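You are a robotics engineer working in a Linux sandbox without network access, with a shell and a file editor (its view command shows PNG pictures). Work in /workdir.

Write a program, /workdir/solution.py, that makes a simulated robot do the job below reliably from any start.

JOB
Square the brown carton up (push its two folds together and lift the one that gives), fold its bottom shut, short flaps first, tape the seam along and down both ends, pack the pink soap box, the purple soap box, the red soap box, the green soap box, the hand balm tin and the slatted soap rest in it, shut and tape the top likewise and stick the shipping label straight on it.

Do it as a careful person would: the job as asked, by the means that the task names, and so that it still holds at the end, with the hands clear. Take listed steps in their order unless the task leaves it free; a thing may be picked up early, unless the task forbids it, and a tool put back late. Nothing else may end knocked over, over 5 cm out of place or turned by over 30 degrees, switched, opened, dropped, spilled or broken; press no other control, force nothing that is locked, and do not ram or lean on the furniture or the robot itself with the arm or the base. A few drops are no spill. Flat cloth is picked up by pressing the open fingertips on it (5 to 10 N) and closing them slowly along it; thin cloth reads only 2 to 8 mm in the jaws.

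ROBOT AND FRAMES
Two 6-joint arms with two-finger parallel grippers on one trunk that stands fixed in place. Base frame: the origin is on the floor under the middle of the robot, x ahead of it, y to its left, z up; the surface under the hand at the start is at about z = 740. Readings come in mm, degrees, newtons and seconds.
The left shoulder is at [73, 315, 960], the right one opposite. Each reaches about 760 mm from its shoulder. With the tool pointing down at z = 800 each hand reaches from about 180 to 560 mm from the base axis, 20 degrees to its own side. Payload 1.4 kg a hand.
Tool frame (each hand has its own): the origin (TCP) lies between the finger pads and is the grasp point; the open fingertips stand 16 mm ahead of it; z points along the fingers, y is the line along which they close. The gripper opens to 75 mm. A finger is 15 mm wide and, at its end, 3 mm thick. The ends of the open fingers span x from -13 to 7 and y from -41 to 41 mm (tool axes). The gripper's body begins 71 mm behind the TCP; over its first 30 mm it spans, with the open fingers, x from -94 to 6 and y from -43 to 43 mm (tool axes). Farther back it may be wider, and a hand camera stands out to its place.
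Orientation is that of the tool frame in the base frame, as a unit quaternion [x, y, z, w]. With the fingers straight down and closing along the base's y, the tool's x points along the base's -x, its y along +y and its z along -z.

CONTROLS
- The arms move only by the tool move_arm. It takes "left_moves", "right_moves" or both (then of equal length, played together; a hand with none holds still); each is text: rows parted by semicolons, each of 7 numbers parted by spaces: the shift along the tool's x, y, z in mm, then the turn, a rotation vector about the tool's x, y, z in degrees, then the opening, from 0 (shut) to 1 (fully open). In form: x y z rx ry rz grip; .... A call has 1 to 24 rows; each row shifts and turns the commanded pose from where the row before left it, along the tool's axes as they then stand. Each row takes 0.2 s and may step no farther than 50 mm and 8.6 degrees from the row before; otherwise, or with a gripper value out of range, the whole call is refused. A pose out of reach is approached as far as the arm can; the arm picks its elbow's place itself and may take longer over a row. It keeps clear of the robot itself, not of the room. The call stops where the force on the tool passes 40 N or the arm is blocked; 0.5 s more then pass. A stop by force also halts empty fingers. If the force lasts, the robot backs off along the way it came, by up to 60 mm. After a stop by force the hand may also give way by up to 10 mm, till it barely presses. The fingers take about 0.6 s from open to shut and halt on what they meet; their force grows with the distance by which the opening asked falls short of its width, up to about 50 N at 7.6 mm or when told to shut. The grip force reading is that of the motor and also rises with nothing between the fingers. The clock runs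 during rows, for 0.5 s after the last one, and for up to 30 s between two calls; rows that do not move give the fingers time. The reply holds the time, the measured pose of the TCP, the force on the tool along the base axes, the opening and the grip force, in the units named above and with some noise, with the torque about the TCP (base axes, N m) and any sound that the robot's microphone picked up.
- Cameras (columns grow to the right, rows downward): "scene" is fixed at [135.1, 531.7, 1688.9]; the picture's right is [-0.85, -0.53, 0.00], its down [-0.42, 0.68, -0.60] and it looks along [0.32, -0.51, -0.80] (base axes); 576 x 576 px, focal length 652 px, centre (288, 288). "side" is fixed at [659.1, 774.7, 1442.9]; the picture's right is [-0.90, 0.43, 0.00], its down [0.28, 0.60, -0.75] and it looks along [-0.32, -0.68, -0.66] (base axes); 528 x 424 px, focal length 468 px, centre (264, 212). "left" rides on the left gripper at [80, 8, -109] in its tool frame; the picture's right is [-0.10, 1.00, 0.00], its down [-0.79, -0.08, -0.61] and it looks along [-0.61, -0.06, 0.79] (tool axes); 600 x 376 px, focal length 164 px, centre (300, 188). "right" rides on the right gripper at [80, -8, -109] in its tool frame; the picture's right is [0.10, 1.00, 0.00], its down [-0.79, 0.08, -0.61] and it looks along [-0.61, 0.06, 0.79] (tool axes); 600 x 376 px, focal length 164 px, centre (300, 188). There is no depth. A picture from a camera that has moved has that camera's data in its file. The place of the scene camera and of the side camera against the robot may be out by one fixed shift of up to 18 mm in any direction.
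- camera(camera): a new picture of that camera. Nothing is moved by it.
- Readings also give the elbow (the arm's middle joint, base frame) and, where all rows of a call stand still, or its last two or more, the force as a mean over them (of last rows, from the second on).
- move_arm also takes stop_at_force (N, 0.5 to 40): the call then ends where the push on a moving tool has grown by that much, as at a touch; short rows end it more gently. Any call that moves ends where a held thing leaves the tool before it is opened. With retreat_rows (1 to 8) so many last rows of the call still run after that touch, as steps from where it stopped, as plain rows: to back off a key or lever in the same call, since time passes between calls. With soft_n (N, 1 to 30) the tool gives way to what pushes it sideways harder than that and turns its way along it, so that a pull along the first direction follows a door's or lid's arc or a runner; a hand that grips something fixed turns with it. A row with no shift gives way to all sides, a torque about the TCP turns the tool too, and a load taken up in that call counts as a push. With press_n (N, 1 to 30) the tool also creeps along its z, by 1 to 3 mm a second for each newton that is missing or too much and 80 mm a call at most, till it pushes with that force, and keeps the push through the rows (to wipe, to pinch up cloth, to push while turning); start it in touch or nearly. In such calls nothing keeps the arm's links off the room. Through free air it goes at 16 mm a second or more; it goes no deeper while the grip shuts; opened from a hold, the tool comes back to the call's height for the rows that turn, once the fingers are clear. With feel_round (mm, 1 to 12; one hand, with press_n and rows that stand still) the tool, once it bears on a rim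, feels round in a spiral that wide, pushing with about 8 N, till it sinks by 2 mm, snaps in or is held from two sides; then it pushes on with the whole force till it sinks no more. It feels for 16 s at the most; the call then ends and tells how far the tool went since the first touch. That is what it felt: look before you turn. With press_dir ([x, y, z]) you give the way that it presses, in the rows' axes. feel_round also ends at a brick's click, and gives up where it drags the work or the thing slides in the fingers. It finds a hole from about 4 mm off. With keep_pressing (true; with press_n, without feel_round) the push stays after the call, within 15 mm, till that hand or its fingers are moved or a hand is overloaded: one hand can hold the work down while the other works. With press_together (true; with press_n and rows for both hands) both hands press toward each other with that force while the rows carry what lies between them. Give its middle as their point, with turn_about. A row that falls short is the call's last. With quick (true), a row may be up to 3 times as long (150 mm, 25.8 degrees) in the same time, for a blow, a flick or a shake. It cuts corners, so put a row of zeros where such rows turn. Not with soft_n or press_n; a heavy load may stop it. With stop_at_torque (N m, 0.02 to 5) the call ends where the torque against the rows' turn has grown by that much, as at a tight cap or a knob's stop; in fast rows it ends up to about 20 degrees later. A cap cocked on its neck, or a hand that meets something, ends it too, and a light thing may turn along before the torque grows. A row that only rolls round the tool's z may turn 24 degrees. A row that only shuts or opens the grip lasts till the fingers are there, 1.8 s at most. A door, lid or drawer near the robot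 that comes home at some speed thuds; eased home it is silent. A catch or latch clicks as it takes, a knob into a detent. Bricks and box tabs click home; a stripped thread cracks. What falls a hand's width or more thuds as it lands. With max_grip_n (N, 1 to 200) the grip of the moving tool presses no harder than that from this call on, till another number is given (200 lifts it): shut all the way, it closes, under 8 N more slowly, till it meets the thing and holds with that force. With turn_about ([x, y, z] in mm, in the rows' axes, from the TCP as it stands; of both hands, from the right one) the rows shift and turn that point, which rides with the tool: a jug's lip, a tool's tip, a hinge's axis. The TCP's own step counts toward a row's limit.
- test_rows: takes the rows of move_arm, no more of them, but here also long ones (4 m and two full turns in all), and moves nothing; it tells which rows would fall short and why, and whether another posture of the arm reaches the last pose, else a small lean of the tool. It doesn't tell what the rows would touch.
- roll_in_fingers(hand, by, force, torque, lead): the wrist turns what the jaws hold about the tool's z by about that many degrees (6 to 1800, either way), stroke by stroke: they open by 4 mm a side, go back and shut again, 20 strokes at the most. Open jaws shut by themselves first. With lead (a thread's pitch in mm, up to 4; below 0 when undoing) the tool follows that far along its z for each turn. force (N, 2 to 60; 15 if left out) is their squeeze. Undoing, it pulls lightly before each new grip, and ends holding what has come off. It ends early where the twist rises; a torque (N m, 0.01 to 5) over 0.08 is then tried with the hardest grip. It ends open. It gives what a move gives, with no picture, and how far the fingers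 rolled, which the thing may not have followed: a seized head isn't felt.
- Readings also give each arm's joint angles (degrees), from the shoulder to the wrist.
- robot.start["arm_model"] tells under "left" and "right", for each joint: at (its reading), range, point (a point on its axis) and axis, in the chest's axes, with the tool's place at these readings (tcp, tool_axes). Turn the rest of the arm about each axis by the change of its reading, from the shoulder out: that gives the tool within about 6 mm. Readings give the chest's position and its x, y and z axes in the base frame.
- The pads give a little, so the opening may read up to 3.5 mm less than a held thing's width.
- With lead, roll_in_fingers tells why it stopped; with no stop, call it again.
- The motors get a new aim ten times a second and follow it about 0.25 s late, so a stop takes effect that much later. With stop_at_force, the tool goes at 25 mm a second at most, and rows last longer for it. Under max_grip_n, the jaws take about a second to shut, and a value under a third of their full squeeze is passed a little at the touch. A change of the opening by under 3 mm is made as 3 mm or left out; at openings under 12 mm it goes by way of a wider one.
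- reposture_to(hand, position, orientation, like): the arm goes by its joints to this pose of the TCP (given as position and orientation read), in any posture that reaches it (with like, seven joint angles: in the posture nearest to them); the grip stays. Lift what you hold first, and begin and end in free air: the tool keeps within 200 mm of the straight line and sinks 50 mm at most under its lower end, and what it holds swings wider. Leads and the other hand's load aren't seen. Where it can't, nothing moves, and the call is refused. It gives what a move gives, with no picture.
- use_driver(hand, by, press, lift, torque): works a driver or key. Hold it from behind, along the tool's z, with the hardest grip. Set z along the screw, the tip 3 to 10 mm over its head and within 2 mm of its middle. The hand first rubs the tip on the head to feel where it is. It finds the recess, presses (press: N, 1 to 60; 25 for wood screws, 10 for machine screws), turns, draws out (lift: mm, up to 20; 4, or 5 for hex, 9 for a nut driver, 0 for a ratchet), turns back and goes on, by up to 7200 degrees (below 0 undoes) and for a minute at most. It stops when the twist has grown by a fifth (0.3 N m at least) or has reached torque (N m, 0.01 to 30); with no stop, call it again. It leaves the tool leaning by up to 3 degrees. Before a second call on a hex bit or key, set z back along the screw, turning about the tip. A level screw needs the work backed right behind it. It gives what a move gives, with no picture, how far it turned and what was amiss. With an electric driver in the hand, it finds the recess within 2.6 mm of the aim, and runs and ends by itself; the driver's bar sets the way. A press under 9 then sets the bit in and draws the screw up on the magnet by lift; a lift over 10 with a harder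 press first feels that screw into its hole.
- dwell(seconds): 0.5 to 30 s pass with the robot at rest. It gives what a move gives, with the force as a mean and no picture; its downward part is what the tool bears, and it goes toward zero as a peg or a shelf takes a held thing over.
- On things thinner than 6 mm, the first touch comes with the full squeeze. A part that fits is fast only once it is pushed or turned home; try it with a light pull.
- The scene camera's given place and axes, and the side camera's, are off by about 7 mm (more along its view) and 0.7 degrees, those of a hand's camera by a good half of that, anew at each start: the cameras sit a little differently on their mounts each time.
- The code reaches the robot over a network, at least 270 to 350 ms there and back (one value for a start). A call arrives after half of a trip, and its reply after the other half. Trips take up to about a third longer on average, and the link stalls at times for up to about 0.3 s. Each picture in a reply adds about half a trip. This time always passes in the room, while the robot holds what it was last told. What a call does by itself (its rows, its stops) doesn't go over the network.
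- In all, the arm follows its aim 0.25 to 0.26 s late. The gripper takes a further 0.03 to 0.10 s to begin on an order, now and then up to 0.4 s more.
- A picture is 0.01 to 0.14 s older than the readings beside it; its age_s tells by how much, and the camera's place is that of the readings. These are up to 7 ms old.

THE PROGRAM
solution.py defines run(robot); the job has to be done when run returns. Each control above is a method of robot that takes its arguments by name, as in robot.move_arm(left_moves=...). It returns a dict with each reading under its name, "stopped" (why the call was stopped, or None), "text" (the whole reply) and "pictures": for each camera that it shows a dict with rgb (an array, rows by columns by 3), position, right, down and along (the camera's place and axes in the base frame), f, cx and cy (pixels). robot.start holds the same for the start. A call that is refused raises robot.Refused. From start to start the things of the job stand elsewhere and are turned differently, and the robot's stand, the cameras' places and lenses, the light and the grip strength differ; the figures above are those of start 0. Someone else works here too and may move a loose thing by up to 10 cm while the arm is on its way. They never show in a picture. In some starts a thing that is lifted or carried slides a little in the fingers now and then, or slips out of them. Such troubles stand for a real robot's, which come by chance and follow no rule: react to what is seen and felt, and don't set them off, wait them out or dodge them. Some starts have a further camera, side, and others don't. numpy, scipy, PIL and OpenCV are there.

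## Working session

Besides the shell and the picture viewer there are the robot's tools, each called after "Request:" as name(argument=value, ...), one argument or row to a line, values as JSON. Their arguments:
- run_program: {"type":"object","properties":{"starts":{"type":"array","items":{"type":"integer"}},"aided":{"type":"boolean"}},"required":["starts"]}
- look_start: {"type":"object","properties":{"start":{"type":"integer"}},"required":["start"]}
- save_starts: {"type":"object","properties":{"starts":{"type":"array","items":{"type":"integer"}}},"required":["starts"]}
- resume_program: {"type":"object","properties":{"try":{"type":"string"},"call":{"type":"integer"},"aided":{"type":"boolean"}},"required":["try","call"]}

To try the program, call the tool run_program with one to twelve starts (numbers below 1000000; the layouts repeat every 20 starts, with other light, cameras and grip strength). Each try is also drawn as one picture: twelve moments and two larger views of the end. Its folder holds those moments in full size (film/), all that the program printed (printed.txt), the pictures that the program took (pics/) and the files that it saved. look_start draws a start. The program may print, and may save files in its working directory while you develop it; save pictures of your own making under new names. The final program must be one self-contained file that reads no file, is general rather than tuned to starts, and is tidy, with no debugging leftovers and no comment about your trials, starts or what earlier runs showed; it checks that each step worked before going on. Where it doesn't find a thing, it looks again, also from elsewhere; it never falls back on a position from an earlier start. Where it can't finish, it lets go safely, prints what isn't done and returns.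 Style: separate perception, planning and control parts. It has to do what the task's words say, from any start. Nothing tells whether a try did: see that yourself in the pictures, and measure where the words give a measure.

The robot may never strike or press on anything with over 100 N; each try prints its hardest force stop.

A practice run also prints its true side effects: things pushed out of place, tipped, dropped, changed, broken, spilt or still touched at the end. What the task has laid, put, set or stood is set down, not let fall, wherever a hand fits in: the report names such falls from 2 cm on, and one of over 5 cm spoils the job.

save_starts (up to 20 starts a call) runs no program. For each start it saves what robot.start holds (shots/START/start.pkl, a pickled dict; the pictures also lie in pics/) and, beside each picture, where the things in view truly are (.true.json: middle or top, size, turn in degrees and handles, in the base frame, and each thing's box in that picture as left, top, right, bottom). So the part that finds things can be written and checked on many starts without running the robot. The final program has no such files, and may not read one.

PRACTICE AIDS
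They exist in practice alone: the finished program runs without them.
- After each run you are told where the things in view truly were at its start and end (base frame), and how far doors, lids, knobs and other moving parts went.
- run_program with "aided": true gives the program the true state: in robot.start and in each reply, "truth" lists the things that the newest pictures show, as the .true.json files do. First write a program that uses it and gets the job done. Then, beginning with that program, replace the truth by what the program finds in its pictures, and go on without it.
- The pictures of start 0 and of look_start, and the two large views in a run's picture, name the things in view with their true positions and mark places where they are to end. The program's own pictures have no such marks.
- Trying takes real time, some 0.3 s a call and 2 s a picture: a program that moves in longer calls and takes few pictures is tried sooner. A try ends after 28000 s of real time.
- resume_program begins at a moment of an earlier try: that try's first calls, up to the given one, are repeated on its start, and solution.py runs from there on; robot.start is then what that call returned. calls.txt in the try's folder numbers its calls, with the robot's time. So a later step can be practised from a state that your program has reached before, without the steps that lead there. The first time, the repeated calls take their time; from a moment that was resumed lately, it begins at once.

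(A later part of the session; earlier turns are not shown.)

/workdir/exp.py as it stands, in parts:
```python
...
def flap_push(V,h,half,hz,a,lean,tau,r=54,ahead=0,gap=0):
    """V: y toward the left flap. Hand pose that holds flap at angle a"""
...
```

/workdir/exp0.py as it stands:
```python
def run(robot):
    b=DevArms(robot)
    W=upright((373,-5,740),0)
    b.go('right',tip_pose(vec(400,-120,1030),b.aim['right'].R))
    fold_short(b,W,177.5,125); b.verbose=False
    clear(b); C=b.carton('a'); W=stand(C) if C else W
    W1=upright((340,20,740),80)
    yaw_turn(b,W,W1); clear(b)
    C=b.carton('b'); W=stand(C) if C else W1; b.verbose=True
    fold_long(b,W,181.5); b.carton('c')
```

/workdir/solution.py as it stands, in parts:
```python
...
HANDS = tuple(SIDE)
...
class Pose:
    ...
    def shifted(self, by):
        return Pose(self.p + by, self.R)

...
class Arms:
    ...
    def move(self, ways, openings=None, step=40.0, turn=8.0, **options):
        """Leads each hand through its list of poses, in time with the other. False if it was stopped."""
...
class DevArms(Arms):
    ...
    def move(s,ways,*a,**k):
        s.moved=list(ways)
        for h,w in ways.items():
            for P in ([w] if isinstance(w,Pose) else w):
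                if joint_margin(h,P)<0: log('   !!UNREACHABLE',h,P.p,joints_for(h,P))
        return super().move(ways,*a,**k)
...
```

```bash
cd /workdir; ls; wc -l src/* lib1.py exp0.py
```

```text
__pycache__
base.py
dry.py
exp.py
exp0.py
kin.py
lg
lib1.py
mk
old
pics
runs
sh
shots
solution.py
src
start0
tmp
tools.py
   90 src/a_geometry.py
  109 src/b_arm.py
   81 src/c_control.py
   58 src/y_dev.py
   64 lib1.py
   10 exp0.py
  412 total
```

```bash
cd /workdir; cat src/a_geometry.py src/b_arm.py src/c_control.py src/y_dev.py
```

```text
import numpy as np
import cv2
from scipy import ndimage
from scipy.optimize import least_squares
from scipy.spatial.transform import Rotation

# --------------------------------------------------------------------------------------
# Geometry (mm, degrees, newtons; base frame unless said otherwise)
# --------------------------------------------------------------------------------------
X, Y, Z = np.eye(3)
SIDE = {"left": 1, "right": -1}
HANDS = tuple(SIDE)


def vec(*v):
    return np.array(v, float)


def unit(v):
    return np.asarray(v, float) / np.linalg.norm(v)


def sin(deg):
    return np.sin(np.radians(deg))


def cos(deg):
    return np.cos(np.radians(deg))


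def wrap(deg, period=360.0):
    return (deg + period / 2) % period - period / 2


def rot(axis, deg):
    return cv2.Rodrigues(unit(axis) * np.radians(deg))[0]


def rotvec(R):
    return np.degrees(Rotation.from_matrix(R).as_rotvec())


def from_rotvec(v):
    return cv2.Rodrigues(np.radians(np.asarray(v, float)))[0]


def heading(v):
    return np.degrees(np.arctan2(v[1], v[0]))


DOWN = np.diag([-1.0, 1.0, -1.0])


class Pose:
    """A rigid placement. pose @ other chains two of them, pose(x, y, z) places a point."""

    def __init__(self, p=(0, 0, 0), R=None):
        self.p = np.array(p, float)
        self.R = np.eye(3) if R is None else np.array(R, float)

    def __matmul__(self, other):
        return Pose(self.p + self.R @ other.p, self.R @ other.R)

    def __call__(self, *point):
        return self.apply(vec(*point))

    def apply(self, points):
        return np.asarray(points, float) @ self.R.T + self.p

    def inv(self):
        return Pose(-self.R.T @ self.p, self.R.T)

    def shifted(self, by):
        return Pose(self.p + by, self.R)

    def turned(self, R, about):
        return Pose(about + R @ (self.p - about), R @ self.R)

    def toward(self, other, part):
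        turn = from_rotvec(rotvec(self.R.T @ other.R) * part)
        return Pose(self.p + (other.p - self.p) * part, self.R @ turn)

    @property
    def yaw(self):
        return heading(self.R[:, 0])


def upright(p, yaw):
    return Pose(p, rot(Z, yaw))


# --------------------------------------------------------------------------------------
# The arms' build
# --------------------------------------------------------------------------------------
UPPER_ARM, FOREARM, FOREARM_RISE, WRIST_LINK = 264.0, 245.0, 60.0, 74.0
TCP_FROM_WRIST = vec(44, 0, 166)
FINGERTIP = 16.0
FULL_OPENING = 75.0
# azimuth, shoulder, elbow, wrist pitch, wrist swing, roll
JOINT_LOW = vec(-140, -88, 2, -86, -88, -118)
JOINT_HIGH = vec(140, 118, 175, 86, 88, 118)
JOINT_STIFFNESS = vec(300, 300, 300, 15, 14, 11)
TOOL_AT_ZERO = np.array([[0, 0, 1], [0, 1, 0], [-1, 0, 0]], float)


def arm_base(hand):
    return vec(60, 300 * SIDE[hand], 960)


def joints_for(hand, pose):
    """The joint angles that give this tool pose, or None beyond the arm's length."""
    wrist = pose.apply(-TCP_FROM_WRIST) - arm_base(hand)
    azimuth = heading(wrist)
    R = rot(Z, -azimuth) @ pose.R
    swing = np.degrees(np.arcsin(np.clip(R[1, 2], -1, 1)))
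    pitch = heading((R[0, 2], -R[2, 2]))
    out = np.hypot(*wrist[:2]) - 20 - WRIST_LINK * cos(pitch)
    up = wrist[2] + WRIST_LINK * sin(pitch)
    fore, span = np.hypot(FOREARM, FOREARM_RISE), np.hypot(out, up)
    if not 40 < span < UPPER_ARM + fore - 3:
        return None
    bend = np.arccos((UPPER_ARM ** 2 + span ** 2 - fore ** 2) / (2 * UPPER_ARM * span))
    upper = heading((out, up)) + np.degrees(bend)
    lower = heading((out - UPPER_ARM * cos(upper), up - UPPER_ARM * sin(upper)))
    lower -= heading((FOREARM, FOREARM_RISE))
    roll = heading(((rot(Y, pitch) @ rot(Z, swing) @ TOOL_AT_ZERO).T @ R)[:, 0])
    return vec(azimuth, 90 - upper, upper - lower, pitch + lower, swing, roll)


def arm_chain(hand, q):
    """The tool pose, and a point and the direction of each joint's axis."""
    frame = Pose(arm_base(hand))
    links = ((vec(0, 0, 0), Z, q[0]), (vec(20, 0, 0), Y, q[1] - 90), (vec(UPPER_ARM, 0, 0), Y, q[2]),
             (vec(FOREARM, 0, FOREARM_RISE), Y, q[3]), (vec(WRIST_LINK, 0, 0), Z, q[4]),
             (vec(0, 0, 0), X, q[5]))
    points, axes = [], []
    for offset, axis, angle in links:
        frame = frame @ Pose(offset, rot(axis, angle))
        points.append(frame.p)
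        axes.append(frame.R @ axis)
    return frame @ Pose(R=TOOL_AT_ZERO) @ Pose(TCP_FROM_WRIST), np.array(points), np.array(axes)


def joint_margin(hand, pose):
    """Degrees left to the nearest joint stop; below zero where the pose is out of reach."""
    q = joints_for(hand, pose)
    return -99.0 if q is None else min((q - JOINT_LOW).min(), (JOINT_HIGH - q).min())


def under_load(hand, pose, *loads):
    """What to command so that the soft arm rests at pose while it exerts loads: (force, point)."""
    q = joints_for(hand, pose)
    if q is None:
        return pose
    _, points, axes = arm_chain(hand, q)
    torque = sum(np.cross(axes, at - points) @ np.asarray(force, float) for force, at in loads) / 1000
    return arm_chain(hand, q + np.degrees(torque / JOINT_STIFFNESS))[0]


def tip_pose(point, R):
    """The tool pose that puts the middle between the fingertips at this point."""
    return Pose(point - FINGERTIP * R[:, 2], R)


def hand_balls(opening):
    """Balls (x, y, z, radius) in the tool frame that cover a hand with its camera."""
    balls = [(80, 0, -109, 24), (45, 0, -109, 9), (15, 0, -109, 9), (-44, 0, -120, 33), (-44, 0, -160, 36)]
    balls += [(x, y, -86, 18) for x in (-79, -56, -32, -9) for y in (-28, 0, 28)]
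    for side in (1, -1):
        for x, y, z, r in ((2, 1.5, 13, 3), (-7, 1.5, 13, 3), (1, 3, 0, 6), (-11, 3, 0, 6), (-2, 6, -20, 9),
                           (-22, 6, -20, 9), (-5, 11, -44, 13), (-32, 11, -44, 13), (-8, 12, -62, 13),
                           (-45, 12, -62, 13), (-82, 10, -64, 12)):
            balls.append((x, side * (opening / 2 + y), z, r))
    return np.array(balls, float)


def arm_balls(hand, pose, opening):
    """Balls in the base frame that cover the hand, the wrist and the forearm."""
    balls = hand_balls(opening)
    balls[:, :3] = pose.apply(balls[:, :3])
    q = joints_for(hand, pose)
    if q is None:
        return balls
    _, points, axes = arm_chain(hand, q)
    wrist = [(*(points[4] + 58 * axes[4]), 42), (*points[3], 48), (*points[2], 55)]
    fore = [(*(points[2] + (points[3] - points[2]) * part), 42) for part in (0.25, 0.5, 0.75)]
    return np.vstack([balls, wrist, fore])


def box_gap(balls, centre, size):
    """The least distance between the balls and a box; centre is the box's pose."""
    beyond = np.abs(centre.inv().apply(balls[:, :3])) - np.asarray(size) / 2
    distance = np.linalg.norm(np.maximum(beyond, 0), axis=1) + np.minimum(beyond.max(axis=1), 0)
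    return (distance - balls[:, 3]).min()


def ball_gap(a, b):
    return (np.linalg.norm(a[:, None, :3] - b[None, :, :3], axis=2) - a[:, None, 3] - b[None, :, 3]).min()


# --------------------------------------------------------------------------------------
# Control
# --------------------------------------------------------------------------------------
class Trouble(Exception):
    """A step didn't work."""


class Arms:
    """Moves the hands through poses in the base frame and keeps their readings."""

    def __init__(self, robot):
        self.robot = robot
        self.reading = robot.start
        self.aim = {hand: self.pose(hand) for hand in HANDS}
        self.opening = {hand: min(self.width(hand), FULL_OPENING) for hand in HANDS}

    def pose(self, hand):
        turn = Rotation.from_quat(self.reading[hand + "_orientation"])
        return Pose(self.reading[hand + "_position"], turn.as_matrix())

    def tip(self, hand):
        return self.pose(hand)(0, 0, FINGERTIP)

    def force(self, hand):
        return vec(*self.reading[hand + "_ft_force"])

    def width(self, hand):
        return self.reading[hand + "_gripper_width"]

    def move(self, ways, openings=None, step=40.0, turn=8.0, **options):
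        """Leads each hand through its list of poses, in time with the other. False if it was stopped."""
        ways = {hand: [way] if isinstance(way, Pose) else list(way) for hand, way in ways.items()}
        self.opening.update(openings or {})
        rows = {hand: [] for hand in ways}
        last = {hand: self.aim[hand] for hand in ways}
        for goals in zip(*ways.values()):
            legs = [(hand, last[hand], goal) for hand, goal in zip(ways, goals)]
            count = max(max(np.linalg.norm(b.p - a.p) / step, np.linalg.norm(rotvec(a.R.T @ b.R)) / turn)
                        for _, a, b in legs)
            count = max(1, int(np.ceil(count - 1e-6)))
            for hand, a, b in legs:
                rows[hand] += [a.toward(b, (i + 1) / count) for i in range(count)]
                last[hand] = b
        for first in range(0, len(next(iter(rows.values()))), 24):
            moves = {hand + "_moves": self._rows(hand, rows[hand][first:first + 24]) for hand in ways}
            self._take(self.robot.move_arm(**moves, **options))
            if self.reading["stopped"] or "out of reach" in self.reading["text"]:
                self.resync(*ways)
                return False
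        return True

    def go(self, hand, way, opening=None, **options):
        return self.move({hand: way}, None if opening is None else {hand: opening}, **options)

    def grip(self, hand, opening, **options):
        self.go(hand, self.aim[hand], opening, **options)
        return self.width(hand)

    def dwell(self, seconds):
        self._take(self.robot.dwell(seconds=seconds))

    def resync(self, *hands):
        """Takes where the hands are for what they were told: true after a stop and in free air."""
        for hand in hands:
            self.aim[hand] = self.pose(hand)

    def picture(self, camera):
        return self.robot.camera(camera=camera)["pictures"][camera]

    def _take(self, reading):
        self.reading = reading

    def _rows(self, hand, poses):
        rows = []
        for pose in poses:
            leg = self.aim[hand].inv() @ pose
            rows.append(" ".join(f"{v:.4f}" for v in (*leg.p, *rotvec(leg.R), self.opening[hand] / FULL_OPENING)))
            self.aim[hand] = pose
        return ";".join(rows)


import pickle, time, traceback
np.set_printoptions(precision=1,suppress=True,linewidth=250)
LOG=None
def log(*a):
    global LOG
    if LOG is None: LOG=open('log.txt','w')
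    print(*a,file=LOG,flush=True)
class DevArms(Arms):
    n=0; verbose=True; truth=None; npic=0
    def __init__(s,robot):
        super().__init__(robot); s.truth={t['name']:t for t in robot.start.get('truth',[])}; s.all=dict(s.truth)
    def _take(s,r):
        s.reading=r; s.n+=1
        with open('rec.pkl','ab') as f: pickle.dump(dict(n=s.n,aim={h:(s.aim[h].p,s.aim[h].R) for h in HANDS},**{k:v for k,v in r.items() if k not in('pictures','truth')}),f)
        extra=[l for l in r['text'].split('\n') if not l.startswith(('time_s','left_','right_','chest','stops so far','left joints','right joints'))]
        if s.verbose:
            for h in s.moved: s.show(h)
        if extra: log(f'   TEXT[{s.n}]',[e[:200] for e in extra])
    moved=HANDS
    def show(s,h,tag=''):
        P=s.pose(h); A=s.aim[h]
        log(f"[{s.n}]{tag} {h[0]} t={s.reading['time_s']} p={P.p} e={P.p-A.p} r={rotvec(P.R@A.R.T)} F={s.force(h)} w={s.width(h)}")
    def move(s,ways,*a,**k):
        s.moved=list(ways)
        for h,w in ways.items():
            for P in ([w] if isinstance(w,Pose) else w):
                if joint_margin(h,P)<0: log('   !!UNREACHABLE',h,P.p,joints_for(h,P))
        return super().move(ways,*a,**k)
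    def dwell(s,t): s.moved=HANDS; super().dwell(t)
    def picture(s,c,name=None):
        r=s.robot.camera(camera=c); s.n+=1; s.npic+=1
        s.truth={t['name']:t for t in r.get('truth',[])}; s.all.update(s.truth)
        name=name or f'p{s.n:03d}_{c}'
        pickle.dump(dict(r,state={k:v for k,v in s.reading.items() if k not in('pictures','truth')}),open(name+'.pkl','wb'))
        return r['pictures'][c]
    def see(s,name=None,c='scene'):
        s.picture(c,name); T=s.truth
        log(f'   [{s.n}] carton',name or '',' '.join((''.join(w[0] for w in k[13:].split()).upper() or 'pose')+'='+str(round(v['now']) if 'now' in v else (v.get('centre'),v.get('yaw'),v.get('tilt'))) for k,v in sorted(T.items()) if 'carton' in k and 'inside' not in k))
    def carton(s,name=None,c='scene',more=()):
        """true carton pose (x: bottom->top, y: to left wall, z: to back wall) and a compact log"""
        s.picture(c,name); T=dict(s.truth)
        for k in more: s.picture(k,name and name+k[:2]); T.update(s.truth)
        A=[];B=[]
        W={'front':(0,-81.7),'back':(0,81.7),'left':(111.7,0),'right':(-111.7,0)}
        for w,(y,z) in W.items():
            t=T.get('brown carton' if w=='front' else f'brown carton {w} wall')
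            if t: A.append((0,y,z)); B.append(t['centre'])
            for e,k in (('bottom',-1),('top',1)):
                t=T.get(f'brown carton {w} {e} flap')
                if t: A.append((k*(46.5 if y else 50.5),y,z)); B.append(t['pivot'])
        A=np.array(A,float);B=np.array(B,float); C=None; txt=''
        if len(A)>=3:
            R=Rotation.align_vectors(B-B.mean(0),A-A.mean(0))[0].as_matrix(); C=Pose(B.mean(0)-R@A.mean(0),R)
            txt=f"p={C.p} yaw={wrap(heading(R[:,1])-90):.1f} th={heading((-R[2,0],R[2,2]))and np.degrees(np.arctan2(-R[2,0],R[2,2])):.0f} roll={np.degrees(np.arcsin(R[2,1])):.0f} res={np.abs(C.apply(A)-B).max():.0f}"
        s.flaps={''.join(w[0] for w in k[13:].split()).upper():v['now'] for k,v in sorted(T.items()) if 'carton' in k and 'now' in v}
        log(f'   [{s.n}] carton',name or '',txt,' '.join(f'{k}={v:.0f}' for k,v in s.flaps.items() if abs(v)>=1 and k not in('BW','RW')))
        return C
```

```bash
cd /workdir; cat lib1.py exp0.py dry.py mk tools.py
```

```text
def stand(C):
    """level frame on the table under a standing carton; x across the seam"""
    return upright((*C.p[:2],740),wrap(heading(C.R[:,1])-90,180))
def yaw_turn(b,W0,W1,top=261):
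    best=[]
    for h in HANDS:
      for k in (1,-1):
        for turn in (wrap(W1.yaw-W0.yaw),wrap(W1.yaw-W0.yaw+180)):
          for fin in (90,-90):
            for tilt in (-30,-15,0,15,30):
                L=tip_pose(vec(k*81.7,0,top-35),rot(X,tilt)@rot(Z,fin)@DOWN)
                way=[upright(W0.p+(W1.p-W0.p)*t+Z*up,W0.yaw+turn*t)@L for t,up in ((0,55),(0,0),(0,15),(.33,15),(.66,15),(1,15),(1,0),(1,55))]
                best.append((round(min(joint_margin(h,P) for P in way)-abs(turn)/20-abs(tilt)/10,1),h,k,turn,fin,tilt,way))
    best.sort(key=lambda r:-r[0]); log("opts",[r[:6] for r in best[:4]])
    h,way=best[0][1],best[0][-1]
    b.go(h,[way[0].shifted(Z*20),way[1]],50); b.grip(h,0); b.go(h,way[2:7],step=20); b.grip(h,40); b.go(h,way[7])
def long_T(W,h,a,r,hz,F=0,lean=45):
    s=SIDE[h]; R=W.R@rot(Z,-90)@rot(Y,-(s>0)*14*(90-a)/90)@rot(X,-s*lean)@rot(Z,-s*90)@DOWN
    out=vec(s*cos(a),0,sin(a)); along=vec(-s*sin(a),0,cos(a))
    pt=W.apply(vec(s*81.7,0,hz)+r*along+3.5*out)
    return under_load(h,Pose(pt-R@vec(7,0,16),R),(-F*(W.R@out),pt))
def fold_long(b,W,hz):
    b.move({h:long_T(W,h,-50,110,hz) for h in HANDS},{h:50 for h in HANDS})
    b.move({h:long_T(W,h,-30,60,hz) for h in HANDS})
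    b.move({h:[long_T(W,h,a,52,hz,F=max(0,min(a,50))/10) for a in np.arange(0,91,15.)]+[long_T(W,h,92,52,hz,F=7)] for h in HANDS},step=15); b.carton('l1')
    b.move({h:[long_T(W,h,a,52,hz) for a in (80,60,40,20)]+[long_T(W,h,-20,110,hz)] for h in HANDS},step=20)
GUN_COM=vec(124,10,0); ROLLER=vec(232,-32,0)
def gun_aim(G,T,*loads): return under_load('right',G@T,(4.8*Z,G.apply(GUN_COM)),*loads)
NAT=Pose((20,0,-4),DOWN); FLIP=Pose((45,0,-4),rot(Y,-25)@np.diag([1.,-1,-1]))
def gun_truth(b,c='scene',name=None):
    b.picture(c,name); t=b.truth.get('red tape gun'); log('   gun',t and {k:t[k] for k in('centre','yaw','tilt','handles')}); return t
def take_gun(b,G,T):
    P=G@T; b.go('right',[P.shifted(Z*150),P.shifted(Z*60)],65); b.go('right',P,step=20); b.grip('right',0)
    b.go('right',[gun_aim(G,T),gun_aim(G.shifted(Z*30),T),gun_aim(G.shifted(Z*110),T)],step=25)
def lay_gun(b,G,T):
    b.go('right',[gun_aim(G.shifted(Z*110),T),gun_aim(G.shifted(Z*15),T)]); b.go('right',[gun_aim(G,T),G@T],step=7); b.grip('right',65); b.go('right',(G@T).shifted(Z*110))
OUTLINE=np.array([(7,0,16)]+[(-13-81*t,0,16-71*t) for t in np.linspace(0,1,40)])
def flap_push(V,h,half,hz,a,lean,tau,r=54,ahead=0,gap=0):
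    """V: y toward the left flap. Hand pose that holds flap at angle a"""
    s=SIDE[h]; R=V.R@rot(Y,-ahead)@rot(X,-s*lean)@rot(Z,-s*90)@DOWN
    out=V.R@vec(0,s*cos(a),sin(a)); along=V.R@vec(0,-s*sin(a),cos(a))
    pts=(OUTLINE-(-3,0,16))@R.T; rad=pts@along+r
    i=np.argmin(np.where(rad<=81,pts@out,1e9))
    tip=V(0,s*half,hz)+r*along+(3.5+gap-pts[i]@out)*out
    F=tau*1000*np.interp(a,(0,15,22,45),(0,1,1,.7))/rad[i]
    return under_load(h,Pose(tip-R@vec(-3,0,16),R),(-F*out,tip+pts[i]))
def fold_short(b,W,hz,top):
    lean=lambda a:np.interp(a,(25,60,120,160),(12,30,30,12))
    T=lambda h,a,tau=.35,**k:flap_push(W,h,111.7,hz,a,lean(a),tau,**k)
    b.move({h:T(h,0,gap=35).shifted(Z*40) for h in HANDS},{h:50 for h in HANDS})
    b.move({h:T(h,0,gap=20) for h in HANDS})
    b.move({h:[T(h,a) for a in np.arange(0,41,5.)] for h in HANDS},step=10); b.carton('s40')
    b.move({h:[T(h,a) for a in np.linspace(50,top,9)] for h in HANDS},step=15); b.carton('s1')
    b.move({h:[T(h,a,0) for a in np.linspace(top-15,45,5)]+[T(h,20,0,gap=20).shifted(Z*50)] for h in HANDS},step=25)
def fold_long(b,W,hz):
    V=W@upright((0,0,0),-90)
    lean=lambda a:np.interp(a,(20,60),(27,45))
    T=lambda h,a,tau=.48,**k:flap_push(V,h,81.7,hz,a,lean(a),tau,ahead=(h=='left')*np.interp(a,(20,80),(16,0)),**k)
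    b.move({h:T(h,0,gap=45).shifted(Z*20) for h in HANDS},{h:50 for h in HANDS})
    b.move({h:T(h,0,gap=28) for h in HANDS})
    for A in (np.arange(-5,21,5.),np.arange(25,41,5.),np.arange(50,91,10.)):
        b.move({h:[T(h,a) for a in A] for h in HANDS},step=10); b.carton(f'l{A[-1]:.0f}')
    b.move({h:[T(h,a,0) for a in (75,55,35)]+[T(h,20,0,gap=40)] for h in HANDS},step=25)
def clear(b): b.move({h:tip_pose(vec(330,SIDE[h]*220,1040),rot(Y,-15)@DOWN) for h in HANDS})
def run(robot):
    b=DevArms(robot)
    W=upright((373,-5,740),0)
    b.go('right',tip_pose(vec(400,-120,1030),b.aim['right'].R))
    fold_short(b,W,177.5,125); b.verbose=False
    clear(b); C=b.carton('a'); W=stand(C) if C else W
    W1=upright((340,20,740),80)
    yaw_turn(b,W,W1); clear(b)
    C=b.carton('b'); W=stand(C) if C else W1; b.verbose=True
    fold_long(b,W,181.5); b.carton('c')
"""dry run of solution.py: python3 dry.py RUN [CALL]  (perfect arms, no contacts)"""
import sys,os,pickle,glob,numpy as np
sys.path.insert(0,'/workdir')
from scipy.spatial.transform import Rotation as Rot
import tools
def recs(run):
    F=open(glob.glob(f'/workdir/runs/{int(run):03d}_*')[0]+'/rec.pkl','rb'); o=[]
    while True:
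        try: o.append(pickle.load(F))
        except EOFError: return o
class Fake:
    class Refused(Exception): pass
    def __init__(s,st): s.start=dict({k:v for k,v in st.items() if k not in('n','aim')},text='',stopped=None); s.r=dict(s.start); s.trace=[]
    def move_arm(s,left_moves=None,right_moves=None,**k):
        r=dict(s.r); rows={}
        for h,m in(('left',left_moves),('right',right_moves)):
            if m: rows[h]=[np.array(x.split(),float) for x in m.split(';')]
        for i in range(len(next(iter(rows.values())))):
            for h in rows:
                v=rows[h][i]; R=Rot.from_quat(r[h+'_orientation'])
                r[h+'_position']=r[h+'_position']+R.apply(v[:3]); r[h+'_orientation']=(R*Rot.from_rotvec(np.radians(v[3:6]))).as_quat(); r[h+'_gripper_width']=v[6]*75
            r['time_s']=round(r['time_s']+.2,1); s.trace.append(dict(r))
        s.r=r; return r
    def dwell(s,seconds): return s.r
    def camera(s,camera): return {'pictures':{camera:None}}
if __name__=='__main__':
    R=recs(sys.argv[1]); st=R[-1] if len(sys.argv)<3 else [r for r in R if r['n']<=int(sys.argv[2])][-1]
    os.makedirs('/workdir/tmp/dry',exist_ok=True); os.chdir('/workdir/tmp/dry')
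    G={}; exec(open('/workdir/solution.py').read(),G); f=Fake(st); G['run'](f)
    for l in open('log.txt'):
        if not l.startswith(('[','   TEXT')) and 'carton' not in l: print(l.rstrip())
    gaps=[];mm=[]
    for r in f.trace:
        P={h:G['Pose'](r[h+'_position'],Rot.from_quat(r[h+'_orientation']).as_matrix()) for h in('left','right')}
        B={h:G['arm_balls'](h,P[h],r[h+'_gripper_width']) for h in P}
        gaps.append((round(G['ball_gap'](B['left'],B['right'])),r['time_s'])); mm.append((round(min(G['joint_margin'](h,P[h]) for h in P)),r['time_s']))
    print('min arm gap',min(gaps),'min joint margin',min(mm),'time',r['time_s'])
#!/bin/bash
cd /workdir; cat src/a_geometry.py src/b_arm.py src/c_control.py src/y_dev.py ${1:-exp.py} > solution.py; python3 -m py_compile solution.py
import pickle, json, numpy as np, cv2
from PIL import Image
def load(n): return pickle.load(open(f'/workdir/shots/{n}/start.pkl','rb'))
def truth(n):
    d={}
    import glob
    for f in glob.glob(f'/workdir/shots/{n}/pics/*.true.json'):
        for t in json.load(open(f))['things']: d[t['name']]=t
    return d
def crop(img,box,s,out=None):
    if isinstance(img,str): img=np.array(Image.open(img).convert('RGB'))
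    c=img[box[1]:box[3],box[0]:box[2]]
    c=cv2.resize(c,None,fx=s,fy=s,interpolation=cv2.INTER_CUBIC)
    if out: Image.fromarray(c).save(out)
    return c
def grid(imgs,cols,out=None):
    h=max(i.shape[0] for i in imgs); w=max(i.shape[1] for i in imgs)
    rows=(len(imgs)+cols-1)//cols
    G=np.zeros((rows*h,cols*w,3),np.uint8)
    for k,i in enumerate(imgs):
        G[(k//cols)*h:(k//cols)*h+i.shape[0],(k%cols)*w:(k%cols)*w+i.shape[1]]=i
    if out: Image.fromarray(G).save(out)
    return G
def pk(run,name):
    import glob
    d=glob.glob(f'/workdir/runs/{int(run):03d}_*')[0]
    return pickle.load(open(f'{d}/{name}.pkl','rb'))
def pic(run,name): return next(iter(pk(run,name)['pictures'].values()))
def sheet(run,names,cols=3,s=1,out='/workdir/tmp/a.png',box=None):
    ims=[]
    for n in names:
        im=pic(run,n)['rgb']
        if box: im=im[box[1]:box[3],box[0]:box[2]]
        im=cv2.resize(im,None,fx=s,fy=s,interpolation=cv2.INTER_CUBIC).copy()
        cv2.putText(im,str(n),(5,18),0,0.6,(255,255,0),2); ims.append(im)
    grid(ims,cols,out)
def proj(pic,P):
    d=np.asarray(P,float)-np.array(pic['position']); z=d@np.array(pic['along'])
    return np.stack([pic['cx']+pic['f']*(d@np.array(pic['right']))/z,pic['cy']+pic['f']*(d@np.array(pic['down']))/z],-1)
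def ortho(pic,z,x0,x1,y0,y1,s=1.0):
    """top view at height z: up = +x, left = +y"""
    xs=np.arange(x1,x0,-1/s); ys=np.arange(y1,y0,-1/s)
    P=np.stack([*np.meshgrid(xs,ys,indexing='ij'),np.full((len(xs),len(ys)),z)],-1)
    uv=proj(pic,P).astype(np.float32)-.5
    im=cv2.remap(pic['rgb'],uv[...,0],uv[...,1],cv2.INTER_CUBIC).copy()
    for x in range(int(np.ceil(x0/100))*100,x1,100): cv2.line(im,(0,int((x1-x)*s)),(8,int((x1-x)*s)),(0,255,255),1); cv2.putText(im,str(x),(10,int((x1-x)*s)+4),0,.4,(0,255,255),1)
    for y in range(int(np.ceil(y0/100))*100,y1,100): cv2.line(im,(int((y1-y)*s),0),(int((y1-y)*s),8),(0,255,255),1); cv2.putText(im,str(y),(int((y1-y)*s)-14,20),0,.4,(0,255,255),1)
    return im
```

View /workdir/start0/pics/000_scene.png

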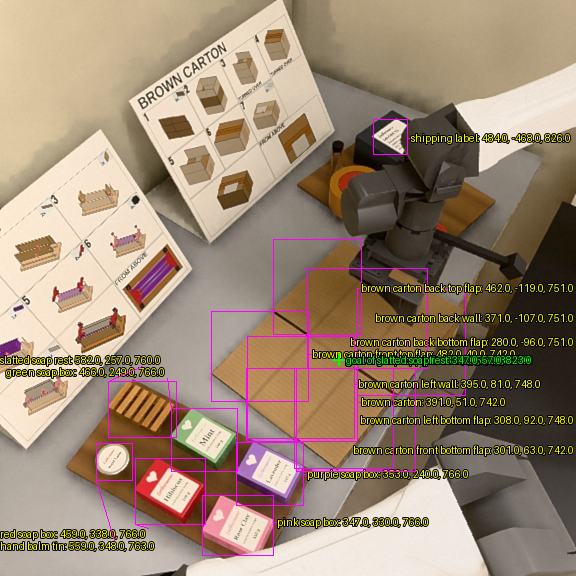

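```bash
cd /workdir; python3 - <<'E'
import re
s=open('lib1.py').read()
s=s.replace("b.move({h:T(h,0,gap=35).shifted(Z*40) for h in HANDS},{h:50 for h in HANDS})","b.move({h:T(h,0,gap=35).shifted(Z*15) for h in HANDS},{h:50 for h in HANDS})")
open('lib1.py','w').write(s)
E
cat lib1.py exp0.py > exp.py; ./mk; python3 dry.py 24 25; cat runs/024_start3/calls.txt | tail -8; cat sh lg; cat runs/014_start3/solution.py | sed -n '/^class DevArms/,$p' | tail -50; cat old/tumble1.py
```

```text
   !!UNREACHABLE left [ 373.   130.5 1046.4] [-29.6  21.1  63.   90.  -10.4  59.8]
   !!UNREACHABLE right [ 373.  -140.5 1046.4] [ 28.2  19.9  64.6  89.8  10.6 -61.2]
opts [(np.float64(5.8), 'left', -1, np.float64(80.0), -90, -30), (np.float64(-19.9), 'right', -1, np.float64(80.0), 90, 0), (np.float64(-23.3), 'right', -1, np.float64(80.0), -90, 0), (np.float64(-24.5), 'right', -1, np.float64(80.0), 90, 15)]
min arm gap (33, 96.5) min joint margin (-4, 98.1) time 117.1
64 83.2 s move_arm
65 83.6 s camera
66 85.2 s move_arm
67 85.5 s camera
68 86.9 s move_arm
69 87.3 s camera
70 88.7 s move_arm
71 89.0 s camera
#!/usr/bin/env python3
import sys,glob
sys.path.insert(0,'/workdir')
from tools import *
n=int(sorted(glob.glob('/workdir/runs/*'))[-1].split('/')[-1][:3])
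a=sys.argv[1:]
kw=dict(x.split('=') for x in a if '=' in x); names=[x for x in a if '=' not in x]
sheet(int(kw.get('run',n)),names,int(kw.get('c',4)),float(kw.get('s',.8)),box=eval(kw['box']) if 'box' in kw else None)
#!/bin/bash
d=$(ls -d /workdir/runs/* | tail -1); [ -n "$1" ] && d=$(ls -d /workdir/runs/$(printf %03d $1)_*)
echo $d; sed 's/ q=[^]]*]//; s/  */ /g' $d/log.txt | cut -c1-240
        P=s.pose(h); A=s.aim[h]
        log(f"[{s.n}]{tag} {h[0]} t={s.reading['time_s']} p={P.p} e={P.p-A.p} r={rotvec(P.R@A.R.T)} F={s.force(h)} w={s.width(h)}")
    def move(s,ways,*a,**k):
        s.moved=list(ways)
        for h,w in ways.items():
            for P in ([w] if isinstance(w,Pose) else w):
                if joint_margin(h,P)<0: log('   !!UNREACHABLE',h,P.p,joints_for(h,P))
        return super().move(ways,*a,**k)
    def dwell(s,t): s.moved=HANDS; super().dwell(t)
    def picture(s,c,name=None):
        r=s.robot.camera(camera=c); s.n+=1; s.npic+=1
        s.truth={t['name']:t for t in r.get('truth',[])}; s.all.update(s.truth)
        name=name or f'p{s.n:03d}_{c}'
        pickle.dump(dict(r,state={k:v for k,v in s.reading.items() if k not in('pictures','truth')}),open(name+'.pkl','wb'))
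        return r['pictures'][c]
    def see(s,name=None,c='scene'):
        s.picture(c,name); T=s.truth
        log(f'   [{s.n}] carton',name or '',' '.join((''.join(w[0] for w in k[13:].split()).upper() or 'pose')+'='+str(round(v['now']) if 'now' in v else (v.get('centre'),v.get('yaw'),v.get('tilt'))) for k,v in sorted(T.items()) if 'carton' in k and 'inside' not in k))
def run(robot):
    b=DevArms(robot)
    C=upright((388,60,740),2); Q=C.R; W=50
    off={'left':vec(0,0,16),'right':vec(0,-W/2,16)}
    def T(h,y,z,R,F=(0,0,0)): return under_load(h,Pose(C(0,y,z)-R@off[h],R),Q@vec(*F),C(0,y,z))
    L=lambda *a:T('left',*a); Rt=lambda *a:T('right',*a)
    tip=lambda h:C.inv().apply(b.pose(h).apply(off[h]))
    lean=lambda a: Q@rot(X,a)@DOWN
    Rl,Rr=lean(-15),lean(18)
    b.move({'left':[L(120,100,Rl),L(120,15,Rl)],'right':[Rt(-282,100,Rr),Rt(-282,15,Rr)]},{'left':0,'right':W})
    b.go('left',L(120,-10,Rl),stop_at_force=4); zl=tip('left')[2]
    b.go('right',Rt(-282,-10,Rr),stop_at_force=4); zr=tip('right')[2]
    def tips(): log('   tips',[tip(h)-[0,0,z] for h,z in(('left',zl),('right',zr))],b.force('left'),b.force('right'),b.width('right'))
    b.move({'left':L(120,zl+3,Rl),'right':Rt(-282,zr+5,Rr)}); b.resync(*HANDS); b.verbose=False
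    b.move({'left':L(105,zl+3,Rl),'right':Rt(-285,zr+5,Rr)}); tips()
    Rl=lean(-30); hl,hr=3,5
    b.move({'left':[L(105,zl+hl,Rl),L(101,zl+hl,Rl)],'right':[Rt(-283,zr+hr,Rr),Rt(-280,zr+hr,Rr)]}); tips()
    for F,dz in ((10,0),(20,0),(28,0),(28,15),(28,30)):
        b.move({'left':L(102-F*.25,zl+hl,Rl,[0,-F,0]),'right':Rt(-278+F*.25,zr+hr+dz,Rr,[0,F,F*dz/380])},step=8); tips(); b.see()
    y0=-115
    for phi,F in ((20,10),(30,5),(45,3),(60,3)):
        b.move({'left':L(101-F*.25,zl+hl,Rl,[0,-F,0]),'right':Rt(y0-160*cos(phi),zr+hr+160*sin(phi)-phi/5,Rr,[0,F,0])},step=10); tips()
        b.see(f's{phi}')
    F=2
    for phi,sh in ((60,0),(70,50),(80,100),(92,100)):
        b.move({'left':L(101-sh,zl+14,Rl,[0,-F,0]),'right':Rt(y0-sh-160*cos(phi),zr+hr+160*sin(phi)-14,Rr,[0,F,0 if phi<90 else -5])},step=10); tips()
        b.see(f't{phi}')
    b.go('left',[L(101-sh+50,zl+25,Rl),L(101-sh+150,120,lean(-20))],step=20); tips(); b.see('w')
    V=lambda p,F=(0,0,0):Rt(y0-sh-160*cos(p),zr+hr+160*sin(p)-14,Rr,F)
    for p in (105,120,130,140):
        b.go('right',V(p,(0,0,-4)),step=10); tips(); b.see(f'v{p}')
    b.go('right',[V(p).shifted(vec(0,0,6)) for p in (130,120,110,100,90)]+[V(90).shifted(vec(0,0,60))],step=15); b.see('e0'); b.dwell(5); b.see('e1')
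def tumble(b,C,goal,far=131):
    h='right'; Q=rot(Z,wrap(heading(C.R[:,1])-90)); py=-15; p0=28
    R0=rot(Y,p0)@rot(Z,38)@rot(X,-90)@TOOL_AT_ZERO
    tip0=C.p+Q@vec(-131+38,py,70)
    P0=tip_pose(tip0,Q@R0)
    back=-Q@X*55
    b.go(h,[P0.shifted(back+Z*60),P0.shifted(back)],60); b.go(h,P0,step=15); b.picture(h,'h0')
    b.grip(h,0); b.carton('t0')
    def way(t,z):
        x=tip0[0]+(goal[0]+82-tip0[0])*t
        return tip_pose(vec(x,tip0[1]+(goal[1]+py-tip0[1])*t,z),rot(Y,(90-p0)*t)@R0)
    z1=740+far+131-38
    for i,(t,z) in enumerate(((.2,tip0[2]+50),(.5,z1+30),(1,z1+75))):
        P=way(t,z)
        if t==1: P=P.shifted(-X*70)
        b.go(h,P,step=20); b.carton(f't{i+1}')
    for i,(dx,dz) in enumerate(((-70,60),(-50,50),(-25,30),(0,3))):
        b.go(h,way(1,z1+dz).shifted(X*dx),step=15); b.carton(f'u{i}')
    b.grip(h,40); b.carton('u4')
    b.go(h,b.aim[h].shifted(vec(0,-40,50))); return b.carton('u5')
def run(robot):
    b=DevArms(robot)
    b.move({'right':tip_pose(vec(330,-230,980),DOWN),'left':tip_pose(vec(300,300,950),DOWN)})
    C=b.carton('a') or upright((389,-54,823.5),0)
    tumble(b,C,(370,0))
```

```bash
cd /workdir; python3 - <<'E'
s=open('lib1.py').read()
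s=s.replace("T=lambda h,a,tau=.35,**k:flap_push(W,h,111.7,hz,a,lean(a),tau,**k)","T=lambda h,a,tau=.35,**k:flap_push(W,h,111.7,hz,a,lean(a),tau,ahead=np.interp(a,(20,60),(10,0)),**k)")
open('lib1.py','w').write(s)
E
cat lib1.py exp0.py > exp.py; ./mk; python3 dry.py 24 25
```

```text
opts [(np.float64(5.8), 'left', -1, np.float64(80.0), -90, -30), (np.float64(-19.9), 'right', -1, np.float64(80.0), 90, 0), (np.float64(-23.3), 'right', -1, np.float64(80.0), -90, 0), (np.float64(-24.5), 'right', -1, np.float64(80.0), 90, 15)]
min arm gap (33, 96.5) min joint margin (7, 100.7) time 117.3
```

Request:
resume_program(
  try="024_start3",
  call=71,
  aided=true,
)

```text
start 3: the program ran to its end; ended at 138 s after 27 calls; force stops 3, the hardest at 62 N; side effects: pk carton back bottom is still touched; pk carton front bottom is still touched; picture: runs/029_start3/film.png
truly, at the start (base frame, mm): pink soap box middle [342.0, 325.0, 766.0], turned -79.0 degrees; brown carton inside top [344.0, 58.0, 823.0], turned -88.0 degrees; purple soap box middle [355.0, 236.0, 766.0], turned -81.0 degrees; red soap box middle [454.0, 340.0, 766.0], turned -83.0 degrees; green soap box middle [467.0, 251.0, 766.0], turned -85.0 degrees; hand balm tin middle [553.0, 356.0, 763.0], turned -82.0 degrees; slatted soap rest middle [581.0, 267.0, 760.0], turned 8.0 degrees; shipping label middle [521.0, -464.0, 826.0], turned -95.0 degrees; brown carton back bottom flap middle [302.0, -103.0, 751.0], turned to 0.0 degrees (shut 90.0, open 0.0); brown carton back wall middle [394.0, -100.0, 751.0], turned to 178.0 degrees (shut 90.0, open 0.0); brown carton front bottom flap middle [297.0, 57.0, 742.0], turned to 0.0 degrees (shut 90.0, open 0.0); brown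 carton left bottom flap middle [300.0, 87.0, 748.0], turned to 0.0 degrees (shut 90.0, open 0.0); brown carton right wall middle [395.0, -130.0, 745.0], turned to 2.0 degrees (shut 90.0, open 0.0); order board middle [460.0, 296.0, 745.0], turned -82.0 degrees; brown carton left wall middle [388.0, 90.0, 748.0], turned to 2.0 degrees (shut 90.0, open 0.0); brown carton back top flap middle [485.0, -97.0, 751.0], turned to 0.0 degrees (shut 90.0, open 0.0)
truly, at the end (base frame, mm): brown carton middle [326.0, -57.0, 872.0], turned -14.0 degrees; pink soap box middle [342.0, 325.0, 766.0], turned -79.0 degrees; brown carton inside top [347.0, 22.0, 916.0], turned -14.0 degrees; purple soap box middle [355.0, 236.0, 766.0], turned -81.0 degrees; red soap box middle [454.0, 340.0, 766.0], turned -83.0 degrees; green soap box middle [467.0, 251.0, 766.0], turned -85.0 degrees; hand balm tin middle [553.0, 356.0, 763.0], turned -82.0 degrees; slatted soap rest middle [581.0, 267.0, 760.0], turned 8.0 degrees; shipping label middle [521.0, -464.0, 826.0], turned -95.0 degrees; brown carton back bottom flap middle [367.0, 97.0, 963.0], turned to 6.4 degrees (shut 90.0, open 0.0); brown carton front bottom flap middle [327.0, -52.0, 963.0], turned to 6.5 degrees (shut 90.0, open 0.0); brown carton back wall middle [368.0, 101.0, 872.0], turned to 90.3 degrees (shut 90.0, open 0.0); brown carton left bottom flap middle [276.0, 41.0, 932.0], turned to 69.6 degrees (shut 90.0, open 0.0); brown carton right bottom flap middle [418.0, 4.0, 933.0], turned to 69.5 degrees (shut 90.0, open 0.0); brown carton left wall middle [239.0, 50.0, 872.0], turned to 89.7 degrees (shut 90.0, open 0.0); brown carton front top flap middle [326.0, -57.0, 780.0], turned to -0.7 degrees (shut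 90.0, open 0.0)
truly, parts that move: brown carton back bottom flap turns from 90 (shut) to 0 (open) degrees: 0 at the start, -7.6 to 7.3 on the way, 6.4 at the end; brown carton back wall turns from 90 (shut) to 0 (open) degrees: 178 at the start, 90.1 to 178 on the way, 90.3 at the end; brown carton front bottom flap turns from 90 (shut) to 0 (open) degrees: 0 at the start, -2.6 to 7.3 on the way, 6.5 at the end; brown carton left bottom flap turns from 90 (shut) to 0 (open) degrees: 0 at the start, 0 to 130.7 on the way, 69.6 at the end; brown carton right wall turns from 90 (shut) to 0 (open) degrees: 2 at the start, 2 to 89.9 on the way, 89.9 at the end; brown carton left wall turns from 90 (shut) to 0 (open) degrees: 2 at the start, 2 to 89.9 on the way, 89.7 at the end; brown carton back top flap turns from 90 (shut) to 0 (open) degrees: 0 at the start, 0 to 1.2 on the way, 1.2 at the end; brown carton right bottom flap turns from 90 (shut) to 0 (open) degrees: -0 at the start, -0 to 130.8 on the way, 69.5 at the end
```

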